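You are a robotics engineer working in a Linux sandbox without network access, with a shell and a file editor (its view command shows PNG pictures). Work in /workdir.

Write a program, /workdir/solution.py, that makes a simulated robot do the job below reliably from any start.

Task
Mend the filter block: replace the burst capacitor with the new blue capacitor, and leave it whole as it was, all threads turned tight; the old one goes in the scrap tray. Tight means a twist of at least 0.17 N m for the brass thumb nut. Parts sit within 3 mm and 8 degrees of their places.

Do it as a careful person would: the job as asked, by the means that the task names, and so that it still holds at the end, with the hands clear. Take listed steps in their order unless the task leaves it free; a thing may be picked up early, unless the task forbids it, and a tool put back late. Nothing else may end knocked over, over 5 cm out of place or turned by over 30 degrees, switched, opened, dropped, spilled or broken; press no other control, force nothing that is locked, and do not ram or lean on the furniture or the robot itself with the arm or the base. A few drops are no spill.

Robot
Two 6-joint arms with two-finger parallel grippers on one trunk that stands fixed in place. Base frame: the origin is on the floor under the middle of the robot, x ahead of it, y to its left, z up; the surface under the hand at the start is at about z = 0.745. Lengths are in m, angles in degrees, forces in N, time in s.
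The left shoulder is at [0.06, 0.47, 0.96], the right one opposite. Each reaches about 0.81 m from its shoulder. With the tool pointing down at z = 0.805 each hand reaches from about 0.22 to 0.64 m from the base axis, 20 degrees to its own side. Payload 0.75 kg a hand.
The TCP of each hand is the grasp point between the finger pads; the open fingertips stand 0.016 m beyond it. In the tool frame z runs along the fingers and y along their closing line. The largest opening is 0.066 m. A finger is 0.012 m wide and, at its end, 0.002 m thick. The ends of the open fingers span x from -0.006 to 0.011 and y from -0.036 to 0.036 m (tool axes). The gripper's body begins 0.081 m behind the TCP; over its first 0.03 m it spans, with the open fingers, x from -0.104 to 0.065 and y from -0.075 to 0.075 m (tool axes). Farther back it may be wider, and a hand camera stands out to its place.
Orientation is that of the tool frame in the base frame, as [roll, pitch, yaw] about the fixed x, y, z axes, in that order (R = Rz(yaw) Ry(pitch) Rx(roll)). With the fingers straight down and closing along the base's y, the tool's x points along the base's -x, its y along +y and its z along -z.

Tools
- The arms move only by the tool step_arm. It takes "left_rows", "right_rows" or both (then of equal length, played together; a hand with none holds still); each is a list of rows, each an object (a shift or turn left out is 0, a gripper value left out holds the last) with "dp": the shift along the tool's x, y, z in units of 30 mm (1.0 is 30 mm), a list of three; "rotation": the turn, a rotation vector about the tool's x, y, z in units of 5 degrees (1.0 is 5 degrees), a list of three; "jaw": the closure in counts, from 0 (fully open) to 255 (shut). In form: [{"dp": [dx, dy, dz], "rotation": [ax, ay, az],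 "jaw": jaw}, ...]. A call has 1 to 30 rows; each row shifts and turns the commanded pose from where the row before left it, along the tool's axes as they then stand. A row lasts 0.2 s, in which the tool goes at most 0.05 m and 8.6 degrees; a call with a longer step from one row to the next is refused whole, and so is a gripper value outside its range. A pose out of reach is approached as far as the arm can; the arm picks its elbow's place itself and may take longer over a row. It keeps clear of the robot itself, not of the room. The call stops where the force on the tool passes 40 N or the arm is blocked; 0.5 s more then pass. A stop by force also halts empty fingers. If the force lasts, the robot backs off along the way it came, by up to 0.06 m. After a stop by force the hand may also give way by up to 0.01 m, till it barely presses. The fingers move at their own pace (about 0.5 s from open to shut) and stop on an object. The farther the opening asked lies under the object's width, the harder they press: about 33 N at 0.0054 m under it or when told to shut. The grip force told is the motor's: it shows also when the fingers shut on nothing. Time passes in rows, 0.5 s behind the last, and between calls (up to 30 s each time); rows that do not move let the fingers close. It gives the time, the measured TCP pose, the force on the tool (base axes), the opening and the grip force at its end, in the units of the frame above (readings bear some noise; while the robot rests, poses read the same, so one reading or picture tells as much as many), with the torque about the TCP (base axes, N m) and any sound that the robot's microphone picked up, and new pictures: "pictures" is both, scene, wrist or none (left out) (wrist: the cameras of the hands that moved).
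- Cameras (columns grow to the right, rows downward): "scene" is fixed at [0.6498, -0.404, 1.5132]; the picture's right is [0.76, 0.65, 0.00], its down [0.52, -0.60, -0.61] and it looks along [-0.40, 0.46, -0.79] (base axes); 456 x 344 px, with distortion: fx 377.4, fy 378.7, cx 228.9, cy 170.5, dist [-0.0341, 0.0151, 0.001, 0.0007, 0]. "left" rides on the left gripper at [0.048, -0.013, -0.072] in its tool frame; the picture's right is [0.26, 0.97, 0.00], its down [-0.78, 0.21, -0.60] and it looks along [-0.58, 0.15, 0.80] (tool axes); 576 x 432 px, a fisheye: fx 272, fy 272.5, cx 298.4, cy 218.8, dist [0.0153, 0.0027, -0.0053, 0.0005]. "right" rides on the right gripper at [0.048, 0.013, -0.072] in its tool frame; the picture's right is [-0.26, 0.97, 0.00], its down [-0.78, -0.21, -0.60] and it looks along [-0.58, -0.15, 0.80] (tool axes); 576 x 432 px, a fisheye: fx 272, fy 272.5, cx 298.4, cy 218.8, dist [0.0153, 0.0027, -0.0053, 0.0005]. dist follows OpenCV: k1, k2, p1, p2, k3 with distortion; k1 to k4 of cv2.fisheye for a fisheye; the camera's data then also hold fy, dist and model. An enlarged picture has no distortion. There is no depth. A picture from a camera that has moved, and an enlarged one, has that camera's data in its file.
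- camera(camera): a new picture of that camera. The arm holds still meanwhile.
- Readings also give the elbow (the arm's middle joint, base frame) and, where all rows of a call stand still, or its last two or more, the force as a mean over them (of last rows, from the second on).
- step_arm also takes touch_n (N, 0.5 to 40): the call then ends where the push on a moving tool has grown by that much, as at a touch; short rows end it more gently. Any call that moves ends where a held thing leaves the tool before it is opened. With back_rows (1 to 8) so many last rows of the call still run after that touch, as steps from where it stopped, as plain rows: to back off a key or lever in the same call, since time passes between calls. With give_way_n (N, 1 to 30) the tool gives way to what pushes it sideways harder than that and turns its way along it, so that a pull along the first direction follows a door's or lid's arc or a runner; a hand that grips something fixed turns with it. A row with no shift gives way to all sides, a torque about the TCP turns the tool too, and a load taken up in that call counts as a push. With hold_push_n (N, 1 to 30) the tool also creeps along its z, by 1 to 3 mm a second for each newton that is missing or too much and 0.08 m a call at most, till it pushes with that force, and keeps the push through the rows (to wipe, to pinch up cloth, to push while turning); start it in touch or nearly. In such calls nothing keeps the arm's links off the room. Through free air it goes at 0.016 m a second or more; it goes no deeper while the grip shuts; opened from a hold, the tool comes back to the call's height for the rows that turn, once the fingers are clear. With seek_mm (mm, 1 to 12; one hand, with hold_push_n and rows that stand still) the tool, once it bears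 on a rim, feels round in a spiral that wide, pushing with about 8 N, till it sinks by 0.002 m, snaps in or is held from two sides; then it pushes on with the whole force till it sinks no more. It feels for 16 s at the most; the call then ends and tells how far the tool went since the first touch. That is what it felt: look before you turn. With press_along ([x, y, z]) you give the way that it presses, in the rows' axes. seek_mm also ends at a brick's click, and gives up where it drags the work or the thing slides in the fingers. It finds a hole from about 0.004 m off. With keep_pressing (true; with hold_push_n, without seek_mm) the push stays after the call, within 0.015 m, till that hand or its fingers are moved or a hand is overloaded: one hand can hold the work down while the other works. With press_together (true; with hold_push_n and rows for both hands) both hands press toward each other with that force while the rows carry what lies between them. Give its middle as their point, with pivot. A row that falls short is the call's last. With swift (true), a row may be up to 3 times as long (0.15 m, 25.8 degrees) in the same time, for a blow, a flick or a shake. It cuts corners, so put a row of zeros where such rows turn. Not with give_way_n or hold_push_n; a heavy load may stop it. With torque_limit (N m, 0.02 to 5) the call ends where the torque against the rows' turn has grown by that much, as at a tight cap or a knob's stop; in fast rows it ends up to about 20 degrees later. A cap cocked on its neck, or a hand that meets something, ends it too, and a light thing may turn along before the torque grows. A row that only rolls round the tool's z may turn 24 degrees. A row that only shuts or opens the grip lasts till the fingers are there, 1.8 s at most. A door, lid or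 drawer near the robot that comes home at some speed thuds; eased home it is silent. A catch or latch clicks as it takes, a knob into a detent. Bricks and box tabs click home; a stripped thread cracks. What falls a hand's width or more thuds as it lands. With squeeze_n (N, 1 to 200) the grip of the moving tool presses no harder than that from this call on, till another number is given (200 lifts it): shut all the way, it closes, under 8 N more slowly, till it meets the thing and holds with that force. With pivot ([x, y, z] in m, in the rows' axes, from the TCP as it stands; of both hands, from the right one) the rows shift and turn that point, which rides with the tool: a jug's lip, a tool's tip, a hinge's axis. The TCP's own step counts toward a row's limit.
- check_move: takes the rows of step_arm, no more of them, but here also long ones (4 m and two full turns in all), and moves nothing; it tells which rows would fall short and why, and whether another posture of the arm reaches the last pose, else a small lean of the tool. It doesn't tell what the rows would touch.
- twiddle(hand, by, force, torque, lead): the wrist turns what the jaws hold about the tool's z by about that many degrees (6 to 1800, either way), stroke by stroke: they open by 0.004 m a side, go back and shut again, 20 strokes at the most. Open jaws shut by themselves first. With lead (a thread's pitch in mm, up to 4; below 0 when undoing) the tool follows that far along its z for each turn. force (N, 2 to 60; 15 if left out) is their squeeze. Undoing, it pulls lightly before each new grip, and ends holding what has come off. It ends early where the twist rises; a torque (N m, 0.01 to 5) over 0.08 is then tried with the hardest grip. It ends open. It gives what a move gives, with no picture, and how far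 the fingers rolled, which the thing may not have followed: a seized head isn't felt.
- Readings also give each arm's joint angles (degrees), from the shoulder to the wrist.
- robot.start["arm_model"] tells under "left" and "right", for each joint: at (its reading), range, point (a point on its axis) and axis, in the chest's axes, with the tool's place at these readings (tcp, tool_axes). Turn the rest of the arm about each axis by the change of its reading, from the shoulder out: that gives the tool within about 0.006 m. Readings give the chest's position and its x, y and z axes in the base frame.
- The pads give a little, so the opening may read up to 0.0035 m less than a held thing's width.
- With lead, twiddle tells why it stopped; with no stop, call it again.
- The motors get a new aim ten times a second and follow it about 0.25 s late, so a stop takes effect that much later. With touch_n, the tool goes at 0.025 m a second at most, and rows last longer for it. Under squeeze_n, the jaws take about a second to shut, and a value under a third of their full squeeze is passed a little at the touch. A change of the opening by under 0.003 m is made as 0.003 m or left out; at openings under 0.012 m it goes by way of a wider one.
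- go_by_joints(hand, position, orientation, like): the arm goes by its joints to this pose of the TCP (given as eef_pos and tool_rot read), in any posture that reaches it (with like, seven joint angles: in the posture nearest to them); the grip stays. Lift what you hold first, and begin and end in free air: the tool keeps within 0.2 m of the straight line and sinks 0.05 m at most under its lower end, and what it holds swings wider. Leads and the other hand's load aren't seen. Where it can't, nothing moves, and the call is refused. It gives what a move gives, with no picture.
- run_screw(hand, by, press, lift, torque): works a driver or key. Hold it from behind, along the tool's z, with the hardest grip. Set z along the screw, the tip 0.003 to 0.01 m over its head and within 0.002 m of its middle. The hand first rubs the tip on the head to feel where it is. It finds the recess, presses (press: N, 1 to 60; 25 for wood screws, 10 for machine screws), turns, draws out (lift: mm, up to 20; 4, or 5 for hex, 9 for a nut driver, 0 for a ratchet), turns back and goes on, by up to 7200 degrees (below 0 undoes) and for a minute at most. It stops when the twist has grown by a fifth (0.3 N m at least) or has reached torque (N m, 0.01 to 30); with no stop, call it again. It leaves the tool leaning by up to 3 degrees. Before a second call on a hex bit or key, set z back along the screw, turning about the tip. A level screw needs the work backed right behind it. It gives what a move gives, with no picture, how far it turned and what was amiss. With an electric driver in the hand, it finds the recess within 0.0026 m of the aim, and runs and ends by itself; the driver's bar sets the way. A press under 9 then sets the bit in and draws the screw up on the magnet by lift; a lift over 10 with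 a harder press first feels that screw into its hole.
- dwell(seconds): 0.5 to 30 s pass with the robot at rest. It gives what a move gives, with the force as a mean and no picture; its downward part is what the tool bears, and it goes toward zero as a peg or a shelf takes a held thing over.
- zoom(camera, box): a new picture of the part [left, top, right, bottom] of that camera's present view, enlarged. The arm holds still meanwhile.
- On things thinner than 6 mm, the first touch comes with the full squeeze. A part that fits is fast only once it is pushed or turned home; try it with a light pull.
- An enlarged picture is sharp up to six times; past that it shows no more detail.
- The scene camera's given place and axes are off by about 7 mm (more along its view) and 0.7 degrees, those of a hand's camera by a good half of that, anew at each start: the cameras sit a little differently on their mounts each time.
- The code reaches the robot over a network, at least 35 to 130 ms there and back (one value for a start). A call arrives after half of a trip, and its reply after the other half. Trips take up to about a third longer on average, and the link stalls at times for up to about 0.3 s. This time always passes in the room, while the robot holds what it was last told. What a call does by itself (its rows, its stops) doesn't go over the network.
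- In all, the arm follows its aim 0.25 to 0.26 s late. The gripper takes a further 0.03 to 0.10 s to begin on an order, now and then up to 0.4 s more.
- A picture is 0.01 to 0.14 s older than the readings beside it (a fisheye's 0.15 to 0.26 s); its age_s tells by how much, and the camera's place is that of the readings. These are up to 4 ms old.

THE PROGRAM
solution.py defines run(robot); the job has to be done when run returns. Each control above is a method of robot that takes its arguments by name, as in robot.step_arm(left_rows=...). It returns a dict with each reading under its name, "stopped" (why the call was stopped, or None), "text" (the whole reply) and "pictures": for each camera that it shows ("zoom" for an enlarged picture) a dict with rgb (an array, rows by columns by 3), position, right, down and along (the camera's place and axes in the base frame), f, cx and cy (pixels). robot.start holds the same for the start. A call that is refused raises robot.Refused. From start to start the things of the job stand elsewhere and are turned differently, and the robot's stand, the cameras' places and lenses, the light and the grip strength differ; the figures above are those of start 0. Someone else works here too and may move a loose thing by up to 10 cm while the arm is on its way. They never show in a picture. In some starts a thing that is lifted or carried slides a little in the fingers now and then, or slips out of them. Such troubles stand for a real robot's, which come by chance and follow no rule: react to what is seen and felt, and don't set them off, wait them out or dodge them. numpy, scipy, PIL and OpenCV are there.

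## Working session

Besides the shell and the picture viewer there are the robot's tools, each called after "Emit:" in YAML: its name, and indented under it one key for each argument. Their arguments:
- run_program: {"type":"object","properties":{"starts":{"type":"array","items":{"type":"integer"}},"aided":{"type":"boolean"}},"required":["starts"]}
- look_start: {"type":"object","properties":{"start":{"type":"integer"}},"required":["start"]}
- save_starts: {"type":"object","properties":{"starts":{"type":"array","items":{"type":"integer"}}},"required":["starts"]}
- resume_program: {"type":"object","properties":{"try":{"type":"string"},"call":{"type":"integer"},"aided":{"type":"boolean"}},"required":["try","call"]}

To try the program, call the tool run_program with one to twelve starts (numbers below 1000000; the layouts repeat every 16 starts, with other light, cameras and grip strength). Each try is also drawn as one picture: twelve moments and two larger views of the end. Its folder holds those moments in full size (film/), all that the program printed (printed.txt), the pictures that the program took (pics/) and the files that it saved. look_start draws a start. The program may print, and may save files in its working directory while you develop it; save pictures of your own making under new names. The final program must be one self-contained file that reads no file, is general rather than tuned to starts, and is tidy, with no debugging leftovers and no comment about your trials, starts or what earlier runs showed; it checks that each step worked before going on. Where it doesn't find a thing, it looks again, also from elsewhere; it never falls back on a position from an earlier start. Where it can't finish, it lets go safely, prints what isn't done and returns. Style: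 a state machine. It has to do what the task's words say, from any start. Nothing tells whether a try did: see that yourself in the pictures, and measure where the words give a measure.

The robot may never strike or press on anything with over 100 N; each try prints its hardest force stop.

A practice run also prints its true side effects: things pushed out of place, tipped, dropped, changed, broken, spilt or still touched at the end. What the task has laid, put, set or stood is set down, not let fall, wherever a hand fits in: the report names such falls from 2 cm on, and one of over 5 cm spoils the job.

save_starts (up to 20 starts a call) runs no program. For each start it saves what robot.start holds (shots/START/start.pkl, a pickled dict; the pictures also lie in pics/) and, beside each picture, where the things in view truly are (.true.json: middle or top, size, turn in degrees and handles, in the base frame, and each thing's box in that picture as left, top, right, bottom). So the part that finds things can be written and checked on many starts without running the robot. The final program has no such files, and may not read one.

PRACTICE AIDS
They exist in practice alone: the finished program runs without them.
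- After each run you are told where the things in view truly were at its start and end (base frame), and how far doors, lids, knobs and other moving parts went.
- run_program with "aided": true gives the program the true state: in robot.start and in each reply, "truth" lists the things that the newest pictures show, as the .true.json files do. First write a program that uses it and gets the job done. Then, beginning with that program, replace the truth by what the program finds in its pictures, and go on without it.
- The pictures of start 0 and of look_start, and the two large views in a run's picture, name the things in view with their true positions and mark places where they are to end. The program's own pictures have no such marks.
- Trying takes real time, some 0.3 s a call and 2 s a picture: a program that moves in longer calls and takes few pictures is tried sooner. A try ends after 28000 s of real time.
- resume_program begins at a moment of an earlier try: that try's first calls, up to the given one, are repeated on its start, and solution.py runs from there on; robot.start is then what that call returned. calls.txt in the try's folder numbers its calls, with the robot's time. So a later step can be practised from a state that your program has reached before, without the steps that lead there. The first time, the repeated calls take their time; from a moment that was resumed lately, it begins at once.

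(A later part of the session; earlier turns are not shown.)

```bash
cd /workdir && cat src/60_job.py
```

```text
# ---------------------------------------------------------------- the job

STROKE = 2 * MAX_ROLL
TIGHT, TIGHT_ENOUGH = 0.26, 0.21    # N m, over the 0.17 that is asked for; the second if the grip slips
TRIES = 6                           # for each state and part


class Job(Bench):
    """The states of the job.  Each gives the next one, and may be entered again after trouble."""

    def __init__(self, robot):
        super().__init__(robot)
        self.part = None                    # the one that is being worked on
        self.old = self.slot = self.interrupted = None
        self.scrapped = False

    def run(self):
        state, troubles = self.find_the_block, Counter()
        while state is not None:
            try:
                state = state()
            except (Trouble, ValueError) as trouble:
                print(f'{state.__name__}: {trouble}')
                troubles[state, self.part] += 1
                self.interrupted = self.interrupted if state == self.recover else state
                state = self.recover if troubles[state, self.part] < TRIES else self.give_up

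    # getting one's bearings

    def find_the_block(self):
        for picture in self.first_pictures():
            block = find_block(picture)
            if block is not None:
                self.link.origin = self.link.origin @ shift(*block[:2, 3]) @ spin(heading(block))
                self.arms = [Arm(self.link, arm.name) for arm in self.arms]
                return self.get_ready
        raise Trouble('the filter block is nowhere to be seen')

    def first_pictures(self):
        yield Picture(self.link.start['pictures']['scene'], self.link.origin)
        for arm in self.arms:
            self.cross(arm, arm.home)
        yield Picture(self.link.call('camera', camera='scene')['pictures']['scene'], self.link.origin)
        for arm, x in itertools.product(self.arms, (330, 430)):
            self.travel(arm, arm.eased(downward((x, arm.side * 90, 190))))
            yield arm.picture()

    def get_ready(self):
        """Set both hand cameras right, and see that the new capacitor and the tray are there."""
        for arm, part in zip(self.arms, (self.new, self.tray)):
            for x, y, z in ((-30, 170, 110), (-10, 130, 90), (-60, 210, 130)):
                self.travel(arm, arm.eased(downward((x, arm.side * y, z))), OPEN)
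                if not arm.calibrated:
                    arm.calibrate()
                picture = self.look(arm)
                if arm.calibrated and arm.sightings:
                    break
            else:
                raise Trouble(f'the {arm.name} camera cannot be set right')
            self.recognise(part, picture)
        for part in (self.tray, self.new):
            if part.lost:
                self.find(part)
        self.part = self.nuts[0]
        return self.undo_nut

    # working a nut on its stud

    def nut_grip(self, arm, nut, yaw):
        return arm.eased(nut.home @ shift(z=nut.height) @ spin(yaw) @ nut.grips()[0], MAX_SPAN)

    def reach_round(self, nut, sense):
        """Set the open fingers round the nut, wound back for a stroke in this sense; gives the arm."""
        arm = self.nearest(nut.home @ nut.grips()[0])
        for height in (30, 16):
            self.travel(arm, arm.eased(shift(z=height) @ self.nut_grip(arm, nut, 0), MAX_SPAN), nut.opening)
            self.look(arm, True)
        arm.roll(arm.roll_left(-sense))
        self.enclose(arm, nut, self.nut_grip(arm, nut, heading(arm.pose) - 180), 14)
        return arm

    def regrip(self, arm, nut, sense, force):
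        """Take a fresh hold of the nut, with the wrist wound back for a stroke in this sense."""
        if arm.gap < nut.opening - 5:
            arm.grip(nut.opening)
            arm.settle(self.nut_grip(arm, nut, heading(arm.pose) - 180), 2.0, 2.5, 2)
            if arm.roll(arm.roll_left(-sense), torque_limit=0.3):
                raise Trouble(f'the fingers met something beside the {nut.name}')
            arm.settle(self.nut_grip(arm, nut, heading(arm.pose) - 180), 1.3, 2.5, 2)
        self.take(arm, nut, force)

    def comes_off(self, arm, nut):
        """Pull lightly at the gripped nut, and keep it in the hand if its thread does not hold it."""
        start = arm.pose[2, 3]
        for force in (6, 9):
            arm.rise(start + nut.lift - arm.pose[2, 3], 2, touch_n=force)
            if arm.pose[2, 3] > start + 8:
                nut.arm, nut.held, nut.seated, nut.cocked = arm, inv(nut.grips()[0]), False, False
                return True
        return False

    # opening the block

    def undo_nut(self):
        """The nut resists again at the end of its thread, so the strokes near there are slow."""
        nut = self.part
        arm = self.reach_round(nut, -1)
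        for _ in range(12):
            self.regrip(arm, nut, -1, FULL_GRIP)
            start, rise = arm.joints[5], min(THREAD - nut.height, PITCH * STROKE / 360)
            last = (nut.turns + STROKE / 360) * PITCH > THREAD
            stopped = arm.roll(-STROKE, rise, 8 if last else 23.5, torque_limit=0.8 if nut.tight or nut.cocked else 0.15)
            nut.turns, nut.tight = nut.turns + abs(arm.joints[5] - start) / 360, False
            if (stopped or last) and self.comes_off(arm, nut):
                return self.seat_nut if self.new.seated else self.put_aside
        raise Trouble(f'the {nut.name} does not come off')

    def put_aside(self):
        """Lay a nut or the cover on the board; the nuts keep off the places that suit the cover."""
        part = self.part
        if part is self.cover and part.seated:
            self.find(self.new)     # it may have been moved to where the cover is to go
        kept = [solid.moved(spot) for arm in self.arms if part is not self.cover
                for spot in self.free_spots(self.cover, [arm]) for solid in self.cover.solids]
        spots = [spot for arm in ([part.arm] if part.arm else self.arms) for spot in self.free_spots(part, [arm], kept)]
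        self.set_down(part, self.hold(part, spots))
        self.part = next((part for part in (*self.nuts, self.cover) if part.seated), None)
        if self.part is None:
            return self.inspect
        return self.put_aside if self.part is self.cover else self.undo_nut

    def inspect(self):
        """Tell the burst capacitor from the sound ones, and which way the red ends point."""
        for x, z in ((15, 55), (30, 70), (0, 80)):
            picture = self.survey(downward((x, 0, z)))
            blues = [np.nanmedian(colours(picture, 'blue', level_grid(-12, 12, y - 6, y + 6, SLOT_Z + 10, 1)))
                     for y in SLOTS]
            reds = [[np.nanmedian(colours(picture, 'red', level_grid(x - 1, x + 1, y - 6, y + 6, SLOT_Z + 10, 1)))
                     for x in (-18, 18)] for y in SLOTS]
            order = np.argsort(blues)
            forward = [reds[k][1] - reds[k][0] for k in order[1:]]
            if picture.spread < 2 and blues[order[1]] - blues[order[0]] > 0.2 and forward[0] * forward[1] > 0.04:
                for part in self.fitted:
                    part.colour, part.pose = 'blue', part.home @ spin(180 * (forward[0] < 0))
                self.part = self.old = self.fitted[order[0]]
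                self.old.name, self.old.colour, self.slot = 'burst capacitor', 'yellow', self.old.pose
                return self.scrap_old
        raise Trouble('no burst capacitor can be made out')

    # the exchange

    def tray_goals(self):
        return [self.tray.pose @ shift(x, y, 11 + 19 * math.sin(math.radians(abs(tilt)))) @ spin(yaw) @ spin(tilt, Y)
                for tilt in range(-30, 31, 10) for yaw in range(0, 360, 30)
                for x, y in ((0, 0), (-13, -23), (-13, 23), (13, -23), (13, 23))]

    def tray_view(self):
        return downward(self.tray.pose[:3, 3] + (-10, 0, 150))

    def scrap_old(self):
        old, tray = self.old, self.tray
        for _ in range(3):
            self.hold(old, self.tray_goals())
            arm, expected = old.arm, tray.pose
            self.travel(arm, arm.eased(self.tray_view(), MAX_SPAN))
            if not self.recognise(tray, self.look(arm)):
                self.find(tray)
            elif distance(tray.pose, expected) < 15:
                break
        self.set_down(old, self.hold(old, self.tray_goals()))
        return self.check_tray

    def check_tray(self):
        old, tray = self.old, self.tray
        picture = self.survey(self.tray_view())
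        if not self.recognise(tray, picture):
            picture = self.find(tray)
        yellow = colours(picture, 'yellow', apply(tray.pose, level_grid(-38, 38, -48, 48, 11, 2)))
        if (yellow > np.nanmedian(yellow) + 0.08).sum() < 60:
            self.find(old)
            if (abs(apply(inv(tray.pose), old.pose[:3, 3])) > (45, 55, 20)).any():
                raise Trouble(f'the {old.name} is not in the {tray.name}')
        self.scrapped, self.part = True, self.new
        return self.seat_new

    def seat_new(self):
        new = self.new
        self.link.heard = ''
        goal = self.insert(new, new.alike(self.slot), 21, 11, 3)
        for force in (15, 24):
            if 'snap' not in self.link.heard:
                new.arm.press(force)
        if not (self.regard(new) or 'snap' in self.link.heard) or new.place[2, 3] > goal[2, 3] + 3.5:
            raise Trouble(f'the {new.name} does not snap into its clips')
        self.release(new)
        new.seat(self.slot)
        self.part = self.cover
        return self.seat_cover

    # closing the block

    def seat_cover(self):
        cover = self.cover
        self.insert(cover, [cover.home], 24, 3, 5)
        cover.arm.press(4)
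        self.release(cover)
        pictures = (self.survey(downward((x, 0, z))) for x, z in ((0, 80), (-25, 100), (20, 65)))
        if not any(picture.spread < 2 and self.recognise(cover, picture) for picture in pictures):
            self.lose(cover)
        if cover.lost or max(distance(cover.pose, cover.home), cover.pose[2, 3]) > 3:
            raise Trouble(f'the {cover.name} does not sit on the block')
        cover.seat(shift(*cover.pose[:2, 3]) @ spin(heading(cover.pose)))
        self.part = self.nuts[0]
        return self.seat_nut

    def seat_nut(self):
        nut = self.part
        self.insert(nut, nut.alike(nut.home @ shift(z=THREAD)), 13, 3.2, 3)
        self.release(nut)
        nut.seat(nut.home)
        nut.turns = THREAD / PITCH
        return self.tighten_nut

    def tighten_nut(self):
        """Run the nut down with a light grip that slips when it bears, then turn it tight with a hard one."""
        nut = self.part
        arm = self.reach_round(nut, 1)
        while True:
            self.regrip(arm, nut, 1, LIGHT_GRIP)
            start, drop = arm.joints[5], min(nut.height, PITCH * STROKE / 360)
            bears = arm.roll(STROKE, -drop, torque_limit=0.1)
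            nut.turns -= abs(arm.joints[5] - start) / 360
            if bears or nut.turns < -1.5:
                self.regrip(arm, nut, 1, FULL_GRIP)
                if arm.roll(90, 0, 3, torque_limit=TIGHT if nut.turns > -2.5 else TIGHT_ENOUGH):
                    break
                nut.turns -= 90 / 360
                if nut.turns < -4.5:
                    nut.turns = THREAD / PITCH if self.comes_off(arm, nut) else 0.0
                    raise Trouble(f'the {nut.name} does not get tight')
        if nut.turns > 1.5:
            nut.cocked = True
            raise Trouble(f'the {nut.name} binds before it is down')
        nut.tight = True
        arm.grip(nut.opening)
        arm.rise(30)
        self.part = next((nut for nut in self.nuts if not nut.tight), None)
        return self.finish if self.part is None else self.seat_nut

    # trouble and the end

    def back_off(self):
        """Note what has left the fingers, and get the hands up into free air."""
        self.link.call('dwell', seconds=1.0)
        for arm in self.arms:
            if self.load(arm) is not None:
                with suppress(Trouble):
                    self.check_grip(self.load(arm))
            if arm.pose[2, 3] < SAFE_Z - 5:
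                if self.load(arm) is None and arm.gap > 8:
                    arm.grip(min(arm.gap + 10, OPEN))
                arm.rise(SAFE_Z - arm.pose[2, 3], 5)

    def recover(self):
        """Take the job up again where things now stand."""
        self.back_off()
        part, closing = self.part, self.new.seated
        if part in self.nuts:
            if part.lost:
                self.find(part)
                if distance(part.pose, part.home) < 4:
                    part.seat(part.home)
            if part.seated:
                return self.tighten_nut if closing and not part.cocked else self.undo_nut
            return self.seat_nut if closing else self.put_aside
        if part is not None and part is self.old:
            return self.check_tray if part.lost else self.scrap_old
        return self.interrupted

    def give_up(self):
        """Lay down what is in the hands, and tell what is left to do."""
        with suppress(Trouble, ValueError):
            self.back_off()
        for part in self.parts:
            with suppress(Trouble, ValueError):
                if part.arm is not None:
                    self.set_down(part, self.best_goal(part.arm, part, part.held, self.free_spots(part, [part.arm]))[1])
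            with suppress(Trouble, ValueError):
                if part.arm is not None:
                    part.arm.sink(part.place[2, 3] - TABLE_Z + 10, touch_n=7)
                    self.release(part)
        for done, task in ((self.scrapped, 'the burst capacitor is not in the scrap tray'),
                           (self.new.seated, 'the new capacitor is not in its clips'),
                           (self.cover.seated, 'the cover is not on the block'),
                           *((nut.tight, f'the {nut.name} is not tight') for nut in self.nuts)):
            if not done:
                print(f'Not done: {task}')
        return self.finish

    def finish(self):
        for arm in self.arms:
            with suppress(Trouble, ValueError):
                self.cross(arm, arm.home)


def run(robot):
    Job(robot).run()
```

```bash
cd /workdir && cat src/50_bench.py
```

```text
# ---------------------------------------------------------------- finding and handling parts

SAFE_Z = 52.0                   # the TCP travels at this height, or higher with the cover
AREA = (-200, 170, -380, 380)   # where loose parts are looked for
VIEWS = [downward((x, y, 130)) for x in (-30, 70) for y in (0, -115, 115, -230, 230)]


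class Bench:
    """What is known of the things on the board, and the ways of handling them."""

    def __init__(self, robot):
        self.link = Link(robot)
        self.arms = [Arm(self.link, 'left'), Arm(self.link, 'right')]
        self.nuts = [Nut('left nut', shift(y=STUD_Y)), Nut('right nut', shift(y=-STUD_Y))]
        self.cover = Cover('cover', SAME)
        self.fitted = [Capacitor('capacitor', None, shift(0, y, SLOT_Z)) for y in SLOTS]
        self.new = Capacitor('new capacitor', 'blue')
        self.tray = Tray('scrap tray')
        self.parts = [*self.nuts, self.cover, *self.fitted, self.new, self.tray]
        self.bad_spots = []

    def solids(self, but=None):
        return [solid.moved(part.place) for part in self.parts if part is not but and part.pose is not None
                for solid in part.solids]

    def load(self, arm):
        return next((part for part in self.parts if part.arm is arm), None)

    # seeing

    def landmarks(self):
        """The model of the block, with the capacitors that are known to be in its clips."""
        solids, cover = self.solids() + STUDS, self.cover.pose if self.cover.seated else None
        fitted = [(part.pose, self.model(part, part.pose)) for part in (*self.fitted, self.new)
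                  if part.seated and part.colour == 'blue' and cover is None]

        def edges(eye):
            found = block_edges(eye, solids, cover)
            for at, model in fitted:
                more = model(apply(inv(at), eye))
                found = found + more[(abs(more.points[:, 0]) < 13) | (more.points[:, 2] > 6)].moved(at)
            return found
        return edges

    def model(self, part, at):
        """The edges of a part at about this pose, less those behind other parts."""
        solids = [solid.moved(inv(at)) for solid in self.solids(part)]
        return lambda eye: part.edges(eye).unhidden(eye, solids)

    def look(self, arm, needed=False):
        """Take a picture and, if the block is in it, put the arm's readings right by it."""
        picture, known = arm.picture(), bool(arm.sightings)
        for slack in [(4, 4, 3, 0.6, 0.6, 1)] * known + [(15, 15, 10, 4, 4, 4)] * (needed or not known):
            fit = search(picture, self.landmarks(), SAME, slack, 2.5 * slack[0], pivot=picture.tool[:3, 3])
            picture.spread = fit.spread[:3].max() if fit.share > 0.6 else math.inf
            if picture.spread < 4:
                arm.correct(picture, fit.pose)
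                return picture
        if needed:
            raise Trouble(f'the {arm.name} camera cannot make out the block')
        return picture

    def resting(self, part, at):
        """The level pose in which a part would lie at this place."""
        solids = [*GROUND, *FIXTURES, *([CLIPS, *self.solids(part)] if part.small else [])]
        height = max(solid.top_at(at[:3, 3]) for solid in solids if solid not in STUDS)
        return shift(*at[:2, 3], height + part.rest) @ spin(heading(at))

    def lose(self, part):
        """Note that a part has to be looked for, near its last place."""
        part.lay(self.resting(part, part.place))
        part.lost = True

    def mark_known(self, part, picture):
        """Mark the known things in a picture that have a colour of this part."""
        others = [other.showy() for other in self.parts if other is not part and not other.lost
                  and {patch[0] for patch in other.patches} & {patch[0] for patch in part.patches}]
        picture.paint('known', [CHOKE.corners(), *others], 1)

    def places(self, part, picture):
        """Level poses in which a part may be lying, the likeliest first."""
        if part.pose is not None:
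            yield self.resting(part, part.pose)
        self.mark_known(part, picture)
        spots = [(score - (0 if part.pose is None else distance(at, part.pose) / 1000), at @ shift(z=-part.patch_z))
                 for surface in (BOARD_Z, PLATE_Z, TABLE_Z, 0.0, -20.0)
                 for score, at in likely_poses(picture, part.patches, AREA, surface + part.rest + part.patch_z, part.yaws)
                 if score > 0.1]
        for _, at in sorted(spots, key=lambda spot: -spot[0]):
            if abs(self.resting(part, at)[2, 3] - at[2, 3]) < 7:
                yield from (at @ spin(twist) for twist in part.twists)

    def recognise(self, part, picture):
        """Note where a part that lies about is, if it is in the picture that was just taken."""
        best, found, tried = 0.58, None, []
        for at in self.places(part, picture):
            fit = search(picture, self.model(part, at), at, (6, 6, min(1 + picture.spread, 4), *part.play), 8)
            if fit.share > best:
                best, found = fit.share, fit.pose
            if distance(at, picture.tool) < 150 and all(distance(at, other) > 15 for other in tried):
                tried.append(at)
            if best > 0.78 or part.tumbled:
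                break
        if best <= 0.78 and part.tumbles and (found is None or part.lost or part.tumbled):
            if any(self.examine(part, picture.arm, at) for at in tried[:4]):
                return True
        if found is not None:
            part.lay(found)
        return found is not None

    def examine(self, part, arm, at):
        """Look closely for a part that may have tumbled near this level pose."""
        picture = arm.picture(apply(at, circle(part.middle, part.size + 22, None).points))
        picture.reduce(max(1, round(picture.focal[0] / norm(picture.camera[:3, 3] - at[:3, 3]) / 2.6)))
        self.mark_known(part, picture)
        best, found = 0.5, None
        for tumble in [inv(at) @ part.pose, *part.tumbles] if part.tumbled else part.tumbles:
            model = self.model(part, at @ tumble)
            fit = search(picture, lambda eye: model(apply(inv(tumble), eye)).moved(tumble), at, (10, 10, 10, *part.sway), 18,
                         pivot=apply(tumble, part.middle))
            seen = fit.pose @ tumble
            mistaken = part in self.nuts and colours(picture, 'known', apply(seen, [part.middle]))[0] > 0
            if fit.share > best and part.looks_right(picture, seen) and not mistaken:
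                best, found = fit.share, seen
            if best > 0.8:
                break
        if found is not None:
            part.lay(found)
            part.tumbled = lean(found) > 6 or abs(self.resting(part, found)[2, 3] - found[2, 3]) > 4
        return found is not None

    def nearest(self, tool):
        return min(self.arms, key=lambda arm: arm.span(tool))

    def survey(self, view):
        """A picture by the hand that is nearest to a pose, from there."""
        arm = self.nearest(view)
        self.travel(arm, arm.eased(view), OPEN if self.load(arm) is None else None)
        return self.look(arm)

    def find(self, part):
        """Look for a part from one place after another, the likeliest first; gives the picture with it."""
        near = SAME if part.pose is None else part.pose
        for view in sorted(VIEWS, key=lambda view: distance(view @ shift(-10), near)):
            if self.nearest(view).span(view) < EASY_SPAN + 80:
                picture = self.survey(view)
                if self.recognise(part, picture):
                    return picture
        raise Trouble(f'the {part.name} is nowhere to be seen')

    def regard(self, part):
        """See how a part sits in the fingers."""
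        arm, held = part.arm, part.held
        self.check_grip(part)
        edges = part.edges(apply(inv(held), arm.mount[:3, 3]))
        picture = arm.picture(apply(part.place, edges.points[norm(edges.points, axis=1) < 45] * 1.2))
        fit = search(picture, lambda eye: part.edges(apply(inv(held), eye)).moved(held), picture.tool,
                     (4, 0.7, 3, 1, 5, 1), 6, 0.65, pivot=part.pinch[1], reaches=(30, 18, 10, 6, 6))
        if fit.share > 0.42:
            part.held = inv(picture.tool) @ fit.pose @ held
        return fit.share > 0.42

    # choosing

    def obstacles(self, part):
        return [*FIXTURES, *self.solids(part), *self.bad_spots]

    def strain(self, arm, tool, part, solids):
        """How awkward a tool pose is; infinite if it cannot be had."""
        span, roll = max(arm.span(tool), arm.span(shift(z=part.lift) @ tool)), abs(arm.roll_joint(tool))
        if span > MAX_SPAN or roll > MAX_ROLL or tool[2, 2] > -math.cos(math.radians(MAX_LEAN)):
            return math.inf
        points = apply(tool, hand_points(part.opening))
        room = min(CLUTTER.clearance(apply(tool, BODY_POINTS)).min(),
                   *(solid.clearance(points).min() for solid in (*GROUND, *solids)))
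        return lean(tool) / 4 + max(0.0, span - 580) / 4 + roll / 100 + max(0.0, 4 - room) ** 3

    def best_goal(self, arm, part, held, goals):
        """The least strain with which a part, held so, gets to one of the goals, and that goal."""
        solids, best = self.obstacles(part), (math.inf, None)
        for goal in sorted(goals, key=lambda goal: lean(goal @ inv(held))):
            tool = goal @ inv(held)
            if lean(tool) / 4 >= best[0]:
                break
            best = min(best, (self.strain(arm, tool, part, solids), goal), key=lambda pair: pair[0])
        return best

    def plan(self, part, goals):
        """The arm and the tool pose with which to take a part to one of the goals, with its pose in
        the tool; None if no arm can."""
        solids, grips = self.obstacles(part), part.grips()
        off_middle = [norm(apply(grip, part.pinch[1]) - part.pinch[0]) for grip in grips]
        options = [(self.strain(arm, at @ grip, part, solids) + off_middle[k] / 2, arm, at, k)
                   for arm in self.arms for at in part.alike(part.pose) for k, grip in enumerate(grips)]
        least, best, onward = 60.0, None, {}
        for strain, arm, at, k in sorted(options, key=lambda option: option[0]):
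            if strain >= least:
                break
            if (arm, k) not in onward:
                onward[arm, k] = self.best_goal(arm, part, inv(grips[k]), goals)[0]
            if strain + onward[arm, k] < least:
                least, best = strain + onward[arm, k], (arm, at @ grips[k], inv(grips[k]))
        return best

    def free_spots(self, part, arms, kept=()):
        """Goals at the best free place on the board that these arms can reach."""
        solids, body = [*self.obstacles(part), *kept], part.solids[0]
        foot = np.vstack([*level_grid(-1, 1, -1, 1, 0, 0.25)]) * body.high + body.low[2] * UP + 4 * UP
        places = np.vstack([*level_grid(*BOARD, BOARD_Z + part.rest, 5)])
        costs = norm(places[:, :2] - part.place[:2, 3], axis=1) / 40
        for arm in arms:
            spans = norm(places + (0, 0, 215) - arm.points[1] - arm.error[:3], axis=1)
            costs = costs + np.maximum(spans - 565, 0) / 3
        options = []
        for yaw in (0, 90, -90):
            points = places[:, None] + apply(spin(yaw), foot)
            room = np.min([solid.clearance(points).min(1) for solid in solids], axis=0)
            margin = np.minimum(points[..., :2] - BOARD[::2], BOARD[1::2] - points[..., :2]).min((1, 2))
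            total = costs + (np.maximum(35 - room, 0) / 9) ** 2 + (np.maximum(12 - margin, 0) / 7) ** 2 + abs(yaw) / 90
            total[(room < 8) | (margin < part.margin)] = math.inf
            options.append((total.min(), shift(*places[total.argmin()]) @ spin(yaw)))
        cost, spot = min(options, key=lambda option: option[0])
        return part.ways_down(spot) if cost < 45 else []

    # moving

    def travel(self, arm, target, jaw=None):
        """Take a hand to a pose, over everything on the board and with the other hand out of the way."""
        for other in self.arms:
            if other is not arm and distance(other.pose, other.home) > 40:
                self.cross(other, other.home)
        self.cross(arm, target, jaw)

    def cross(self, arm, target, jaw=None):
        load = self.load(arm)
        height, step = SAFE_Z + 12 * (load is self.cover), 30.0 if load is None else 18.0
        arm.recall(target)
        way = difference(target, arm.pose)
        if norm(way[:2]) > 12 or norm(way[3:]) > 15:
            for end in (arm.pose, target):
                if end[2, 3] < height - 5:
                    arm.go(arm.eased(shift(z=height - end[2, 3]) @ end), step)
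        arm.go(arm.eased(target, MAX_SPAN), step, jaw=jaw, rest=2)
        if load is not None:
            self.check_grip(load)

    def check_grip(self, part):
        if part.arm.gap < part.width - 6:
            self.lose(part)
            raise Trouble(f'the {part.name} is not in the fingers')

    def pick(self, part, goals):
        """Take hold of a part and lift it, so that it can go to one of the goals; False if no arm can."""
        for _ in range(5):
            if part.lost:
                self.find(part)
            plan = self.plan(part, goals)
            if plan is None:
                return False
            arm, tool, held = plan
            tool = self.close_in(arm, part, inv(part.pose) @ tool)
            if tool is not None:
                break
        else:
            raise Trouble(f'the {part.name} does not stay in sight')
        self.enclose(arm, part, tool, 20)
        off = (inv(arm.pose) @ tool)[:3, 3]
        self.take(arm, part, FULL_GRIP)
        part.arm, part.held = arm, shift(off[0], 0, off[2]) @ held
        self.lift(part)
        return True

    def close_in(self, arm, part, grip):
        """Bring the open fingers just over a part.  Gives the tool pose for the grip, or None if the
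        part is not quite where it was thought."""
        expected = part.pose
        for height in (48, 24):
            self.travel(arm, arm.eased(part.pose @ grip @ shift(z=-height), MAX_SPAN), part.opening)
            picture = self.look(arm, part.seated)
            if not part.seated and not self.recognise(part, picture):
                self.lose(part)
                return None
            miss = difference(part.pose, expected)
            if norm(miss[:3]) > 9 or norm(miss[3:]) > 10:
                return None
        return part.pose @ grip

    def enclose(self, arm, part, tool, height):
        """Bring the open fingers round a part, from this height along their own direction."""
        arm.settle(tool @ shift(z=-height), 1.1, 4.0, 3)
        for _ in range(3):
            if (inv(arm.pose) @ tool)[2, 3] < 1.5:
                break
            arm.move(tool, 3, touch_n=8, rest=1)
        if (inv(arm.pose) @ tool)[2, 3] > 4:
            if not part.seated:
                self.bad_spots += [Solid((0, y - 2, TIP), (8, y + 2, TIP + 8), frame=arm.pose) for y in (-arm.gap / 2, arm.gap / 2)]
            raise Trouble(f'the fingers met something beside the {part.name}')
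        arm.settle(tool, 1.6, 2.2, 4)

    def take(self, arm, part, force):
        if not part.width - 3 < arm.grip(0, force) < part.width + 4:
            if part in self.nuts or not part.seated:
                self.lose(part)
            raise Trouble(f'the fingers did not close on the {part.name}')

    def lift(self, part):
        arm, start = part.arm, part.arm.pose[2, 3]
        for _ in range(3):
            left = start + part.lift - arm.pose[2, 3]
            if left < 3 or arm.rise(left + 4, 2.5):
                break
        if arm.pose[2, 3] < start + part.lift / 2:
            arm.slacken(1)
            part.arm = None
            raise Trouble(f'the {part.name} does not come away')
        part.seated = False
        self.check_grip(part)

    def hold(self, part, goals):
        """Get a part into a hand that can take it to one of the goals; gives the best of them."""
        for _ in range(3):
            if part.arm is not None or self.pick(part, goals):
                goal = self.best_goal(part.arm, part, part.held, goals)[1]
                if goal is not None:
                    return goal
            spots = self.free_spots(part, self.arms)
            if part.arm is None and not self.pick(part, spots):
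                break
            self.set_down(part, self.best_goal(part.arm, part, part.held, spots)[1])
        self.bad_spots.clear()
        if part.arm is None and not part.seated:
            self.lose(part)
        raise Trouble(f'neither hand can take the {part.name} where it has to go')

    def release(self, part):
        arm = part.arm
        arm.grip(part.opening)
        part.lay(part.place)
        arm.go(arm.eased(arm.pose @ shift(z=-24), MAX_SPAN), 6)

    def set_down(self, part, goal):
        if goal is None:
            raise Trouble(f'there is no place for the {part.name}')
        arm = part.arm
        self.travel(arm, arm.eased(shift(z=26) @ goal @ inv(part.held), MAX_SPAN))
        self.look(arm)
        self.regard(part)
        tool = arm.eased(goal @ inv(part.held), MAX_SPAN)
        arm.settle(arm.eased(shift(z=14) @ tool, MAX_SPAN), 3.0, 6.0, 2)
        for force in (4, 7):
            stopped = arm.sink(arm.pose[2, 3] - tool[2, 3] + 20, touch_n=force)
            self.check_grip(part)
            if stopped and arm.pose[2, 3] - tool[2, 3] < 7:
                self.release(part)
                return part.lay(self.resting(part, part.pose))
        self.bad_spots += [solid.moved(goal) for solid in part.solids]
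        raise Trouble(f'the {part.name} did not come to rest where it should')

    def line_up(self, part, goal, height, within):
        """Bring a held part to this height over its goal."""
        arm, above = part.arm, shift(z=height) @ goal
        self.travel(arm, arm.eased(shift(z=8) @ above @ inv(part.held), MAX_SPAN))
        for _ in range(3):
            self.look(arm)
            if not self.regard(part):
                raise Trouble(f'the {part.name} cannot be made out in the fingers')
            miss = difference(above, part.place)
            if norm(miss[:2]) < 1.3 * within and abs(miss[2]) < 3 and norm(miss[3:]) < 2:
                return
            arm.settle(above @ inv(part.held), within)

    def insert(self, part, goals, height, catch, seek):
        """Lower a part from this height over one of the goals till it is past what it may catch on,
        catch above the goal, feeling for the way where it does.  Gives that goal."""
        goal = self.hold(part, goals)
        arm = part.arm
        for _ in range(3):
            self.line_up(part, goal, height, 0.8)
            arm.sink(height + 16, 1.5, touch_n=4)
            for width in (None, seek):
                if part.place[2, 3] - goal[2, 3] > catch:
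                    arm.press(5, width)
            self.check_grip(part)
            if self.regard(part) and part.place[2, 3] - goal[2, 3] <= catch:
                return goal
            arm.rise(goal[2, 3] + height + 4 - part.place[2, 3], 4)
        raise Trouble(f'the {part.name} does not go into its place')
```

```bash
cd /workdir && cat src/40_arm.py
```

```text
# ---------------------------------------------------------------- the arms

FRICTION = np.array([0.25, 0.72, 0.28, 0.05, 0.13, 0.15])   # how far each joint trails its aim
EASY_SPAN, MAX_SPAN = 588.0, 597.0                          # from the shoulder to the wrist
LIGHT_GRIP, FULL_GRIP = 15, 200                             # N
MAX_ROLL, MAX_LEAN = 160.0, 42.0                            # of the last joint, and of the tool from plumb


def closure(gap):
    return int(round(255 * (1 - gap / OPEN)))


class Link:
    """The robot, with its newest readings."""

    def __init__(self, robot):
        self.robot, self.start, self.readings = robot, robot.start, robot.start
        self.origin = shift(z=BLOCK_HEIGHT)
        self.heard = ''

    def call(self, name, **arguments):
        try:
            reply = getattr(self.robot, name)(**arguments)
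        except self.robot.Refused as refusal:
            raise Trouble(f'{name} was refused: {refusal}') from None
        if 'left_eef_pos' in reply:
            self.readings = reply
        self.heard += str(reply.get('heard', ''))
        return reply


class Arm:
    """One arm.  Its poses are true ones: the readings, put right by what the camera last saw."""

    def __init__(self, link, name):
        self.link, self.name = link, name
        self.side = 1 if name == 'left' else -1
        model = link.start['arm_model'][name]
        chest = inv(link.origin) @ shift(*1000 * np.array(link.start['chest position']))
        self.used = [0, 1, 3, 4, 5, 6]
        self.zero = np.array(model['at'])[self.used]
        self.axes = np.array(model['axis'])[self.used] @ chest[:3, :3].T
        self.axes /= norm(self.axes, axis=1)[:, None]
        self.points = apply(chest, 1000 * np.array(model['point'])[self.used])
        self.tool_at_zero = chest @ from_axes(model['tool_axes'], 1000 * np.array(model['tcp']))
        self.wrist = apply(inv(self.tool_at_zero), self.points[4])
        self.roll_sense = np.sign(self.axes[5] @ self.tool_at_zero[:3, 2])
        self.lens = Picture(link.start['pictures'][name], link.origin)
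        self.told_mount = inv(self.read_pose(link.start)) @ self.lens.camera
        self.mount, self.mounts = self.told_mount, [camera_mount(self.lens, self.gap, self.told_mount)]
        self.home = inv(link.origin) @ downward((290, self.side * 390, BLOCK_HEIGHT + 150))
        self.calibrated, self.sightings = False, []
        self.error = np.zeros(6)
        self.lead = np.zeros(6)

    # readings

    def reading(self, key):
        return np.array(self.link.readings[f'{self.name}_{key}'])

    def read_pose(self, readings):
        turn = Rotation.from_euler('xyz', readings[f'{self.name}_tool_rot'], degrees=True).as_matrix()
        return inv(self.link.origin) @ pose(turn, 1000 * np.array(readings[f'{self.name}_eef_pos']))

    @property
    def pose(self):
        return displaced(self.read_pose(self.link.readings), self.error)

    @property
    def joints(self):
        return self.reading('joint angles')[self.used]

    @property
    def gap(self):
        return 1000 * float(self.reading('finger_gap'))

    @property
    def twist(self):
        """The torque that resists a clockwise turn of the tool, with the wrist's own friction."""
        along = (self.link.origin @ self.read_pose(self.link.readings))[:3, 2]
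        return -float(self.reading('wrist_torque') @ along)

    # kinematics

    def forward(self, joints):
        """The tool's pose at these joint angles, and how it changes with each of them."""
        m, axes, points = np.eye(4), [], []
        for axis, point, angle in zip(self.axes, self.points, joints - self.zero):
            axes.append(m[:3, :3] @ axis)
            points.append(apply(m, point))
            turn = rot(axis * angle)
            m = m @ pose(turn, point - turn @ point)
        m = m @ self.tool_at_zero
        return m, np.c_[np.radians(np.cross(axes, m[:3, 3] - np.array(points))), axes].T

    def inverse(self, target, joints):
        for _ in range(25):
            now, slope = self.forward(joints)
            miss = difference(target, now)
            if norm(miss) < 0.01:
                return joints
            step = np.linalg.solve(slope, miss)
            joints = joints + step / max(1.0, abs(step).max() / 15)
        raise Trouble(f'the {self.name} hand cannot reach its goal')

    def span(self, target):
        return norm(apply(displaced(target, -self.error), self.wrist) - self.points[1])

    def roll_joint(self, target):
        """About the angle of the last joint at a pose with the fingers down."""
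        outward = apply(target, self.wrist) - self.points[1]
        bearing = math.degrees(math.atan2(outward[1], outward[0]))
        return self.roll_sense * wrap(bearing - heading(target) + 180)

    def eased(self, target, span=EASY_SPAN):
        """The pose, leant toward the shoulder as far as the arm needs to reach it."""
        axis = np.cross(UP, self.points[1] - target[:3, 3])
        for angle in np.arange(0, 45, 0.5):
            leant = pose(rot(angle * axis / norm(axis)) @ target[:3, :3], target[:3, 3])
            if self.span(leant) <= span:
                return leant
        raise Trouble(f'the {self.name} hand cannot reach its goal')

    # moves

    def step(self, rows, **options):
        """Play rows; gives the reason if they were stopped."""
        for first in range(0, len(rows), 30):
            stopped = self.link.call('step_arm', **{f'{self.name}_rows': rows[first:first + 30]}, **options)['stopped']
            if stopped:
                self.lead = np.zeros(6)
                return stopped
        return None

    def play(self, path, jaw=None, rest=0, **options):
        """Go through these joint angles, a row each, with each aim led by the joint's friction."""
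        start = before = self.joints
        lead, rows = self.lead, []
        aim = self.forward(before + lead)[0]
        for joints in path:
            moves = abs(joints - before) > 0.02
            lead = np.where(moves, np.sign(joints - before) * FRICTION, lead)
            before, new_aim = np.where(moves, joints, before), self.forward(joints + lead)[0]
            step = inv(aim) @ new_aim
            rows.append({'dp': list(step[:3, 3] / 30), 'rotation': list(rotvec(step) / 5)})
            aim = new_aim
        rows += [{'dp': [0, 0, 0]} for _ in range(rest)]
        if jaw is not None:
            rows[0]['jaw'] = closure(jaw)
        stopped = self.step(rows, **options)
        if stopped:
            return stopped
        moved = self.joints - start
        plain = (abs(moved) > 0.15) & (len(path) <= 2)
        self.lead = np.where(plain, np.sign(moved) * FRICTION, lead)
        return None

    def path(self, target, step):
        """Joint angles along the straight way to a pose."""
        joints = self.joints
        start = self.forward(joints)[0]
        way = difference(displaced(target, -self.error), self.read_pose(self.link.readings))
        end = rot(way[3:]) @ start[:3, :3]
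        axis = np.cross(start[:3, 2], end[:, 2])
        tilt = axis * math.degrees(math.atan2(norm(axis), start[:3, 2] @ end[:, 2])) / (norm(axis) + 1e-12)
        wound = self.roll_sense * (self.roll_joint(target) - joints[5])
        roll = wound + wrap(heading(start[:3, :3].T @ rot(-tilt) @ end) - wound)
        count = math.ceil(max(norm(way[:3]) / step, (abs(roll) + norm(tilt)) / 7.0, 1e-6))
        path = []
        for part in np.arange(1, count + 1) / count:
            turn = rot(part * tilt) @ start[:3, :3] @ rot(part * roll * UP)
            joints = self.inverse(pose(turn, start[:3, 3] + part * way[:3]), joints)
            path.append(joints)
        return path

    def move(self, target, step=30.0, **options):
        """Go straight to a pose; gives the reason if the move was stopped."""
        return self.play(self.path(target, step), **options)

    def go(self, target, step=30.0, **options):
        """Go straight to a pose through free air."""
        stopped = self.move(target, step, **options)
        if stopped:
            raise Trouble(f'the {self.name} hand was stopped: {stopped}')

    def settle(self, target, within, height=2.5, tries=5):
        """Creep up on a pose.  The big joints move in jerks, so the wrist does as much as it can."""
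        weights = 1 / np.array([within, within, height, 1.6 * within, 1.6 * within, 1.1 * within])
        for _ in range(tries):
            miss = difference(target, self.pose) * weights
            if max(norm(miss[:2]), abs(miss[2]), norm(miss[3:5]), abs(miss[5])) < 1:
                return
            joints = self.joints
            slope = self.forward(joints)[1] * weights[:, None]
            options = []
            for big in ((), (0,), (2,), (1,), (0, 2), (0, 1), (1, 2), (0, 1, 2)):
                free, step = [*big, 3, 4, 5], np.zeros(6)
                step[free] = 0.9 * np.linalg.lstsq(slope[:, free], miss, rcond=None)[0]
                take_up = abs(np.sign(step) * FRICTION - self.lead) * abs(np.sign(step)) * norm(slope[:3], axis=0)
                options.append((norm(slope @ step - miss) ** 2 + norm(0.08 * take_up) ** 2 + 0.4 * len(big), step))
            step = min(options, key=lambda option: option[0])[1]
            if abs(step).max() > 3:
                self.go(target, 8, rest=1)
            else:
                self.play([joints + step / 2, joints + step], rest=1)

    def sink(self, depth, step=2.0, **options):
        """Go straight down from where the hand is."""
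        return self.move(shift(z=-depth) @ self.pose, step, **options)

    def rise(self, height, step=10.0, **options):
        return self.move(self.eased(shift(z=height) @ self.pose, MAX_SPAN), step, **options)

    def press(self, force, seek=None):
        """Push down with a force, feeling round for a hole if seek is given, and go slack again."""
        options = {} if seek is None else {'seek_mm': seek}
        self.step([{'dp': [0, 0, 0]}] * (2 if seek else 10), hold_push_n=force, press_along=list(-self.pose[2, :3]),
                  **options)
        self.lead = np.zeros(6)
        self.slacken(-1)

    def slacken(self, sense):
        """End a pull (sense 1) or a push by a touch stop, which puts the aim back to where the hand is."""
        self.move(shift(z=8 * sense) @ self.pose, 1, touch_n=0.5)

    def roll(self, angle, rise=0.0, step=23.5, **options):
        """Turn the tool about its own axis, clockwise from behind, while it moves up by rise."""
        count = max(1, math.ceil(abs(angle) / step))
        rows = [{'dp': [0, 0, -rise / 30 / count], 'rotation': [0, 0, angle / count / 5]} for _ in range(count)]
        return self.step(rows, **options)

    def roll_left(self, sense):
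        """The roll that takes the last joint to the end of its travel, clockwise for sense 1."""
        return sense * MAX_ROLL - self.roll_sense * self.joints[5]

    def grip(self, gap, force=None):
        options = {} if force is None else {'squeeze_n': force}
        self.step([{'jaw': closure(gap)}], **options)
        return self.gap

    # pictures

    def picture(self, around=None):
        """A picture from the hand's camera, enlarged to these points if they are given."""
        if around is None:
            data = self.link.call('camera', camera=self.name)['pictures'][self.name]
        else:
            at = self.lens.project(apply(inv(self.pose @ self.mount), around))
            size = np.array(self.lens.rgb.shape[1::-1])
            half = np.clip(np.ptp(at, axis=0).max() / 2 + 10, 48, 170)
            middle = ((at.min(0) + at.max(0)) / 2).clip(half, size - half)
            box = [int(v) for v in (*(middle - half), *(middle + half))]
            data = self.link.call('zoom', camera=self.name, box=box)['pictures']['zoom']
        picture = Picture(data, self.link.origin)
        picture.read_tool = picture.camera @ inv(self.told_mount)
        picture.arm, picture.gap = self, self.gap
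        self.place_camera(picture)
        return picture

    def place_camera(self, picture):
        picture.tool = displaced(picture.read_tool, self.error)
        picture.camera = picture.tool @ self.mount

    def calibrate(self):
        """Find from the open fingertips how the camera sits on the hand.  Two pictures have to agree."""
        picture = self.picture(apply(self.pose, finger_edges(self.gap).points))
        mount = camera_mount(picture, self.gap, self.told_mount)
        if mount is not None:
            self.calibrated = any(other is not None and norm((mount - other)[:3, 3]) < 1.5 for other in self.mounts)
            self.mount = mount
            self.mounts.append(mount)

    def correct(self, picture, block):
        """Put the readings right, given where the block was seen."""
        self.error = difference(inv(block) @ picture.tool, picture.read_tool)
        self.place_camera(picture)
        self.sightings.insert(0, (picture.tool, picture.spread, self.error))

    def recall(self, target):
        """The readings' error changes with the posture: take up the one that was best seen near a pose."""
        def doubt(sighting):
            return norm(difference(target, sighting[0]) * [1, 1, 1, 0.6, 0.6, 0.6]) + 50 * sighting[1]
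        if self.sightings:
            self.error = min(self.sightings, key=doubt)[2]
```

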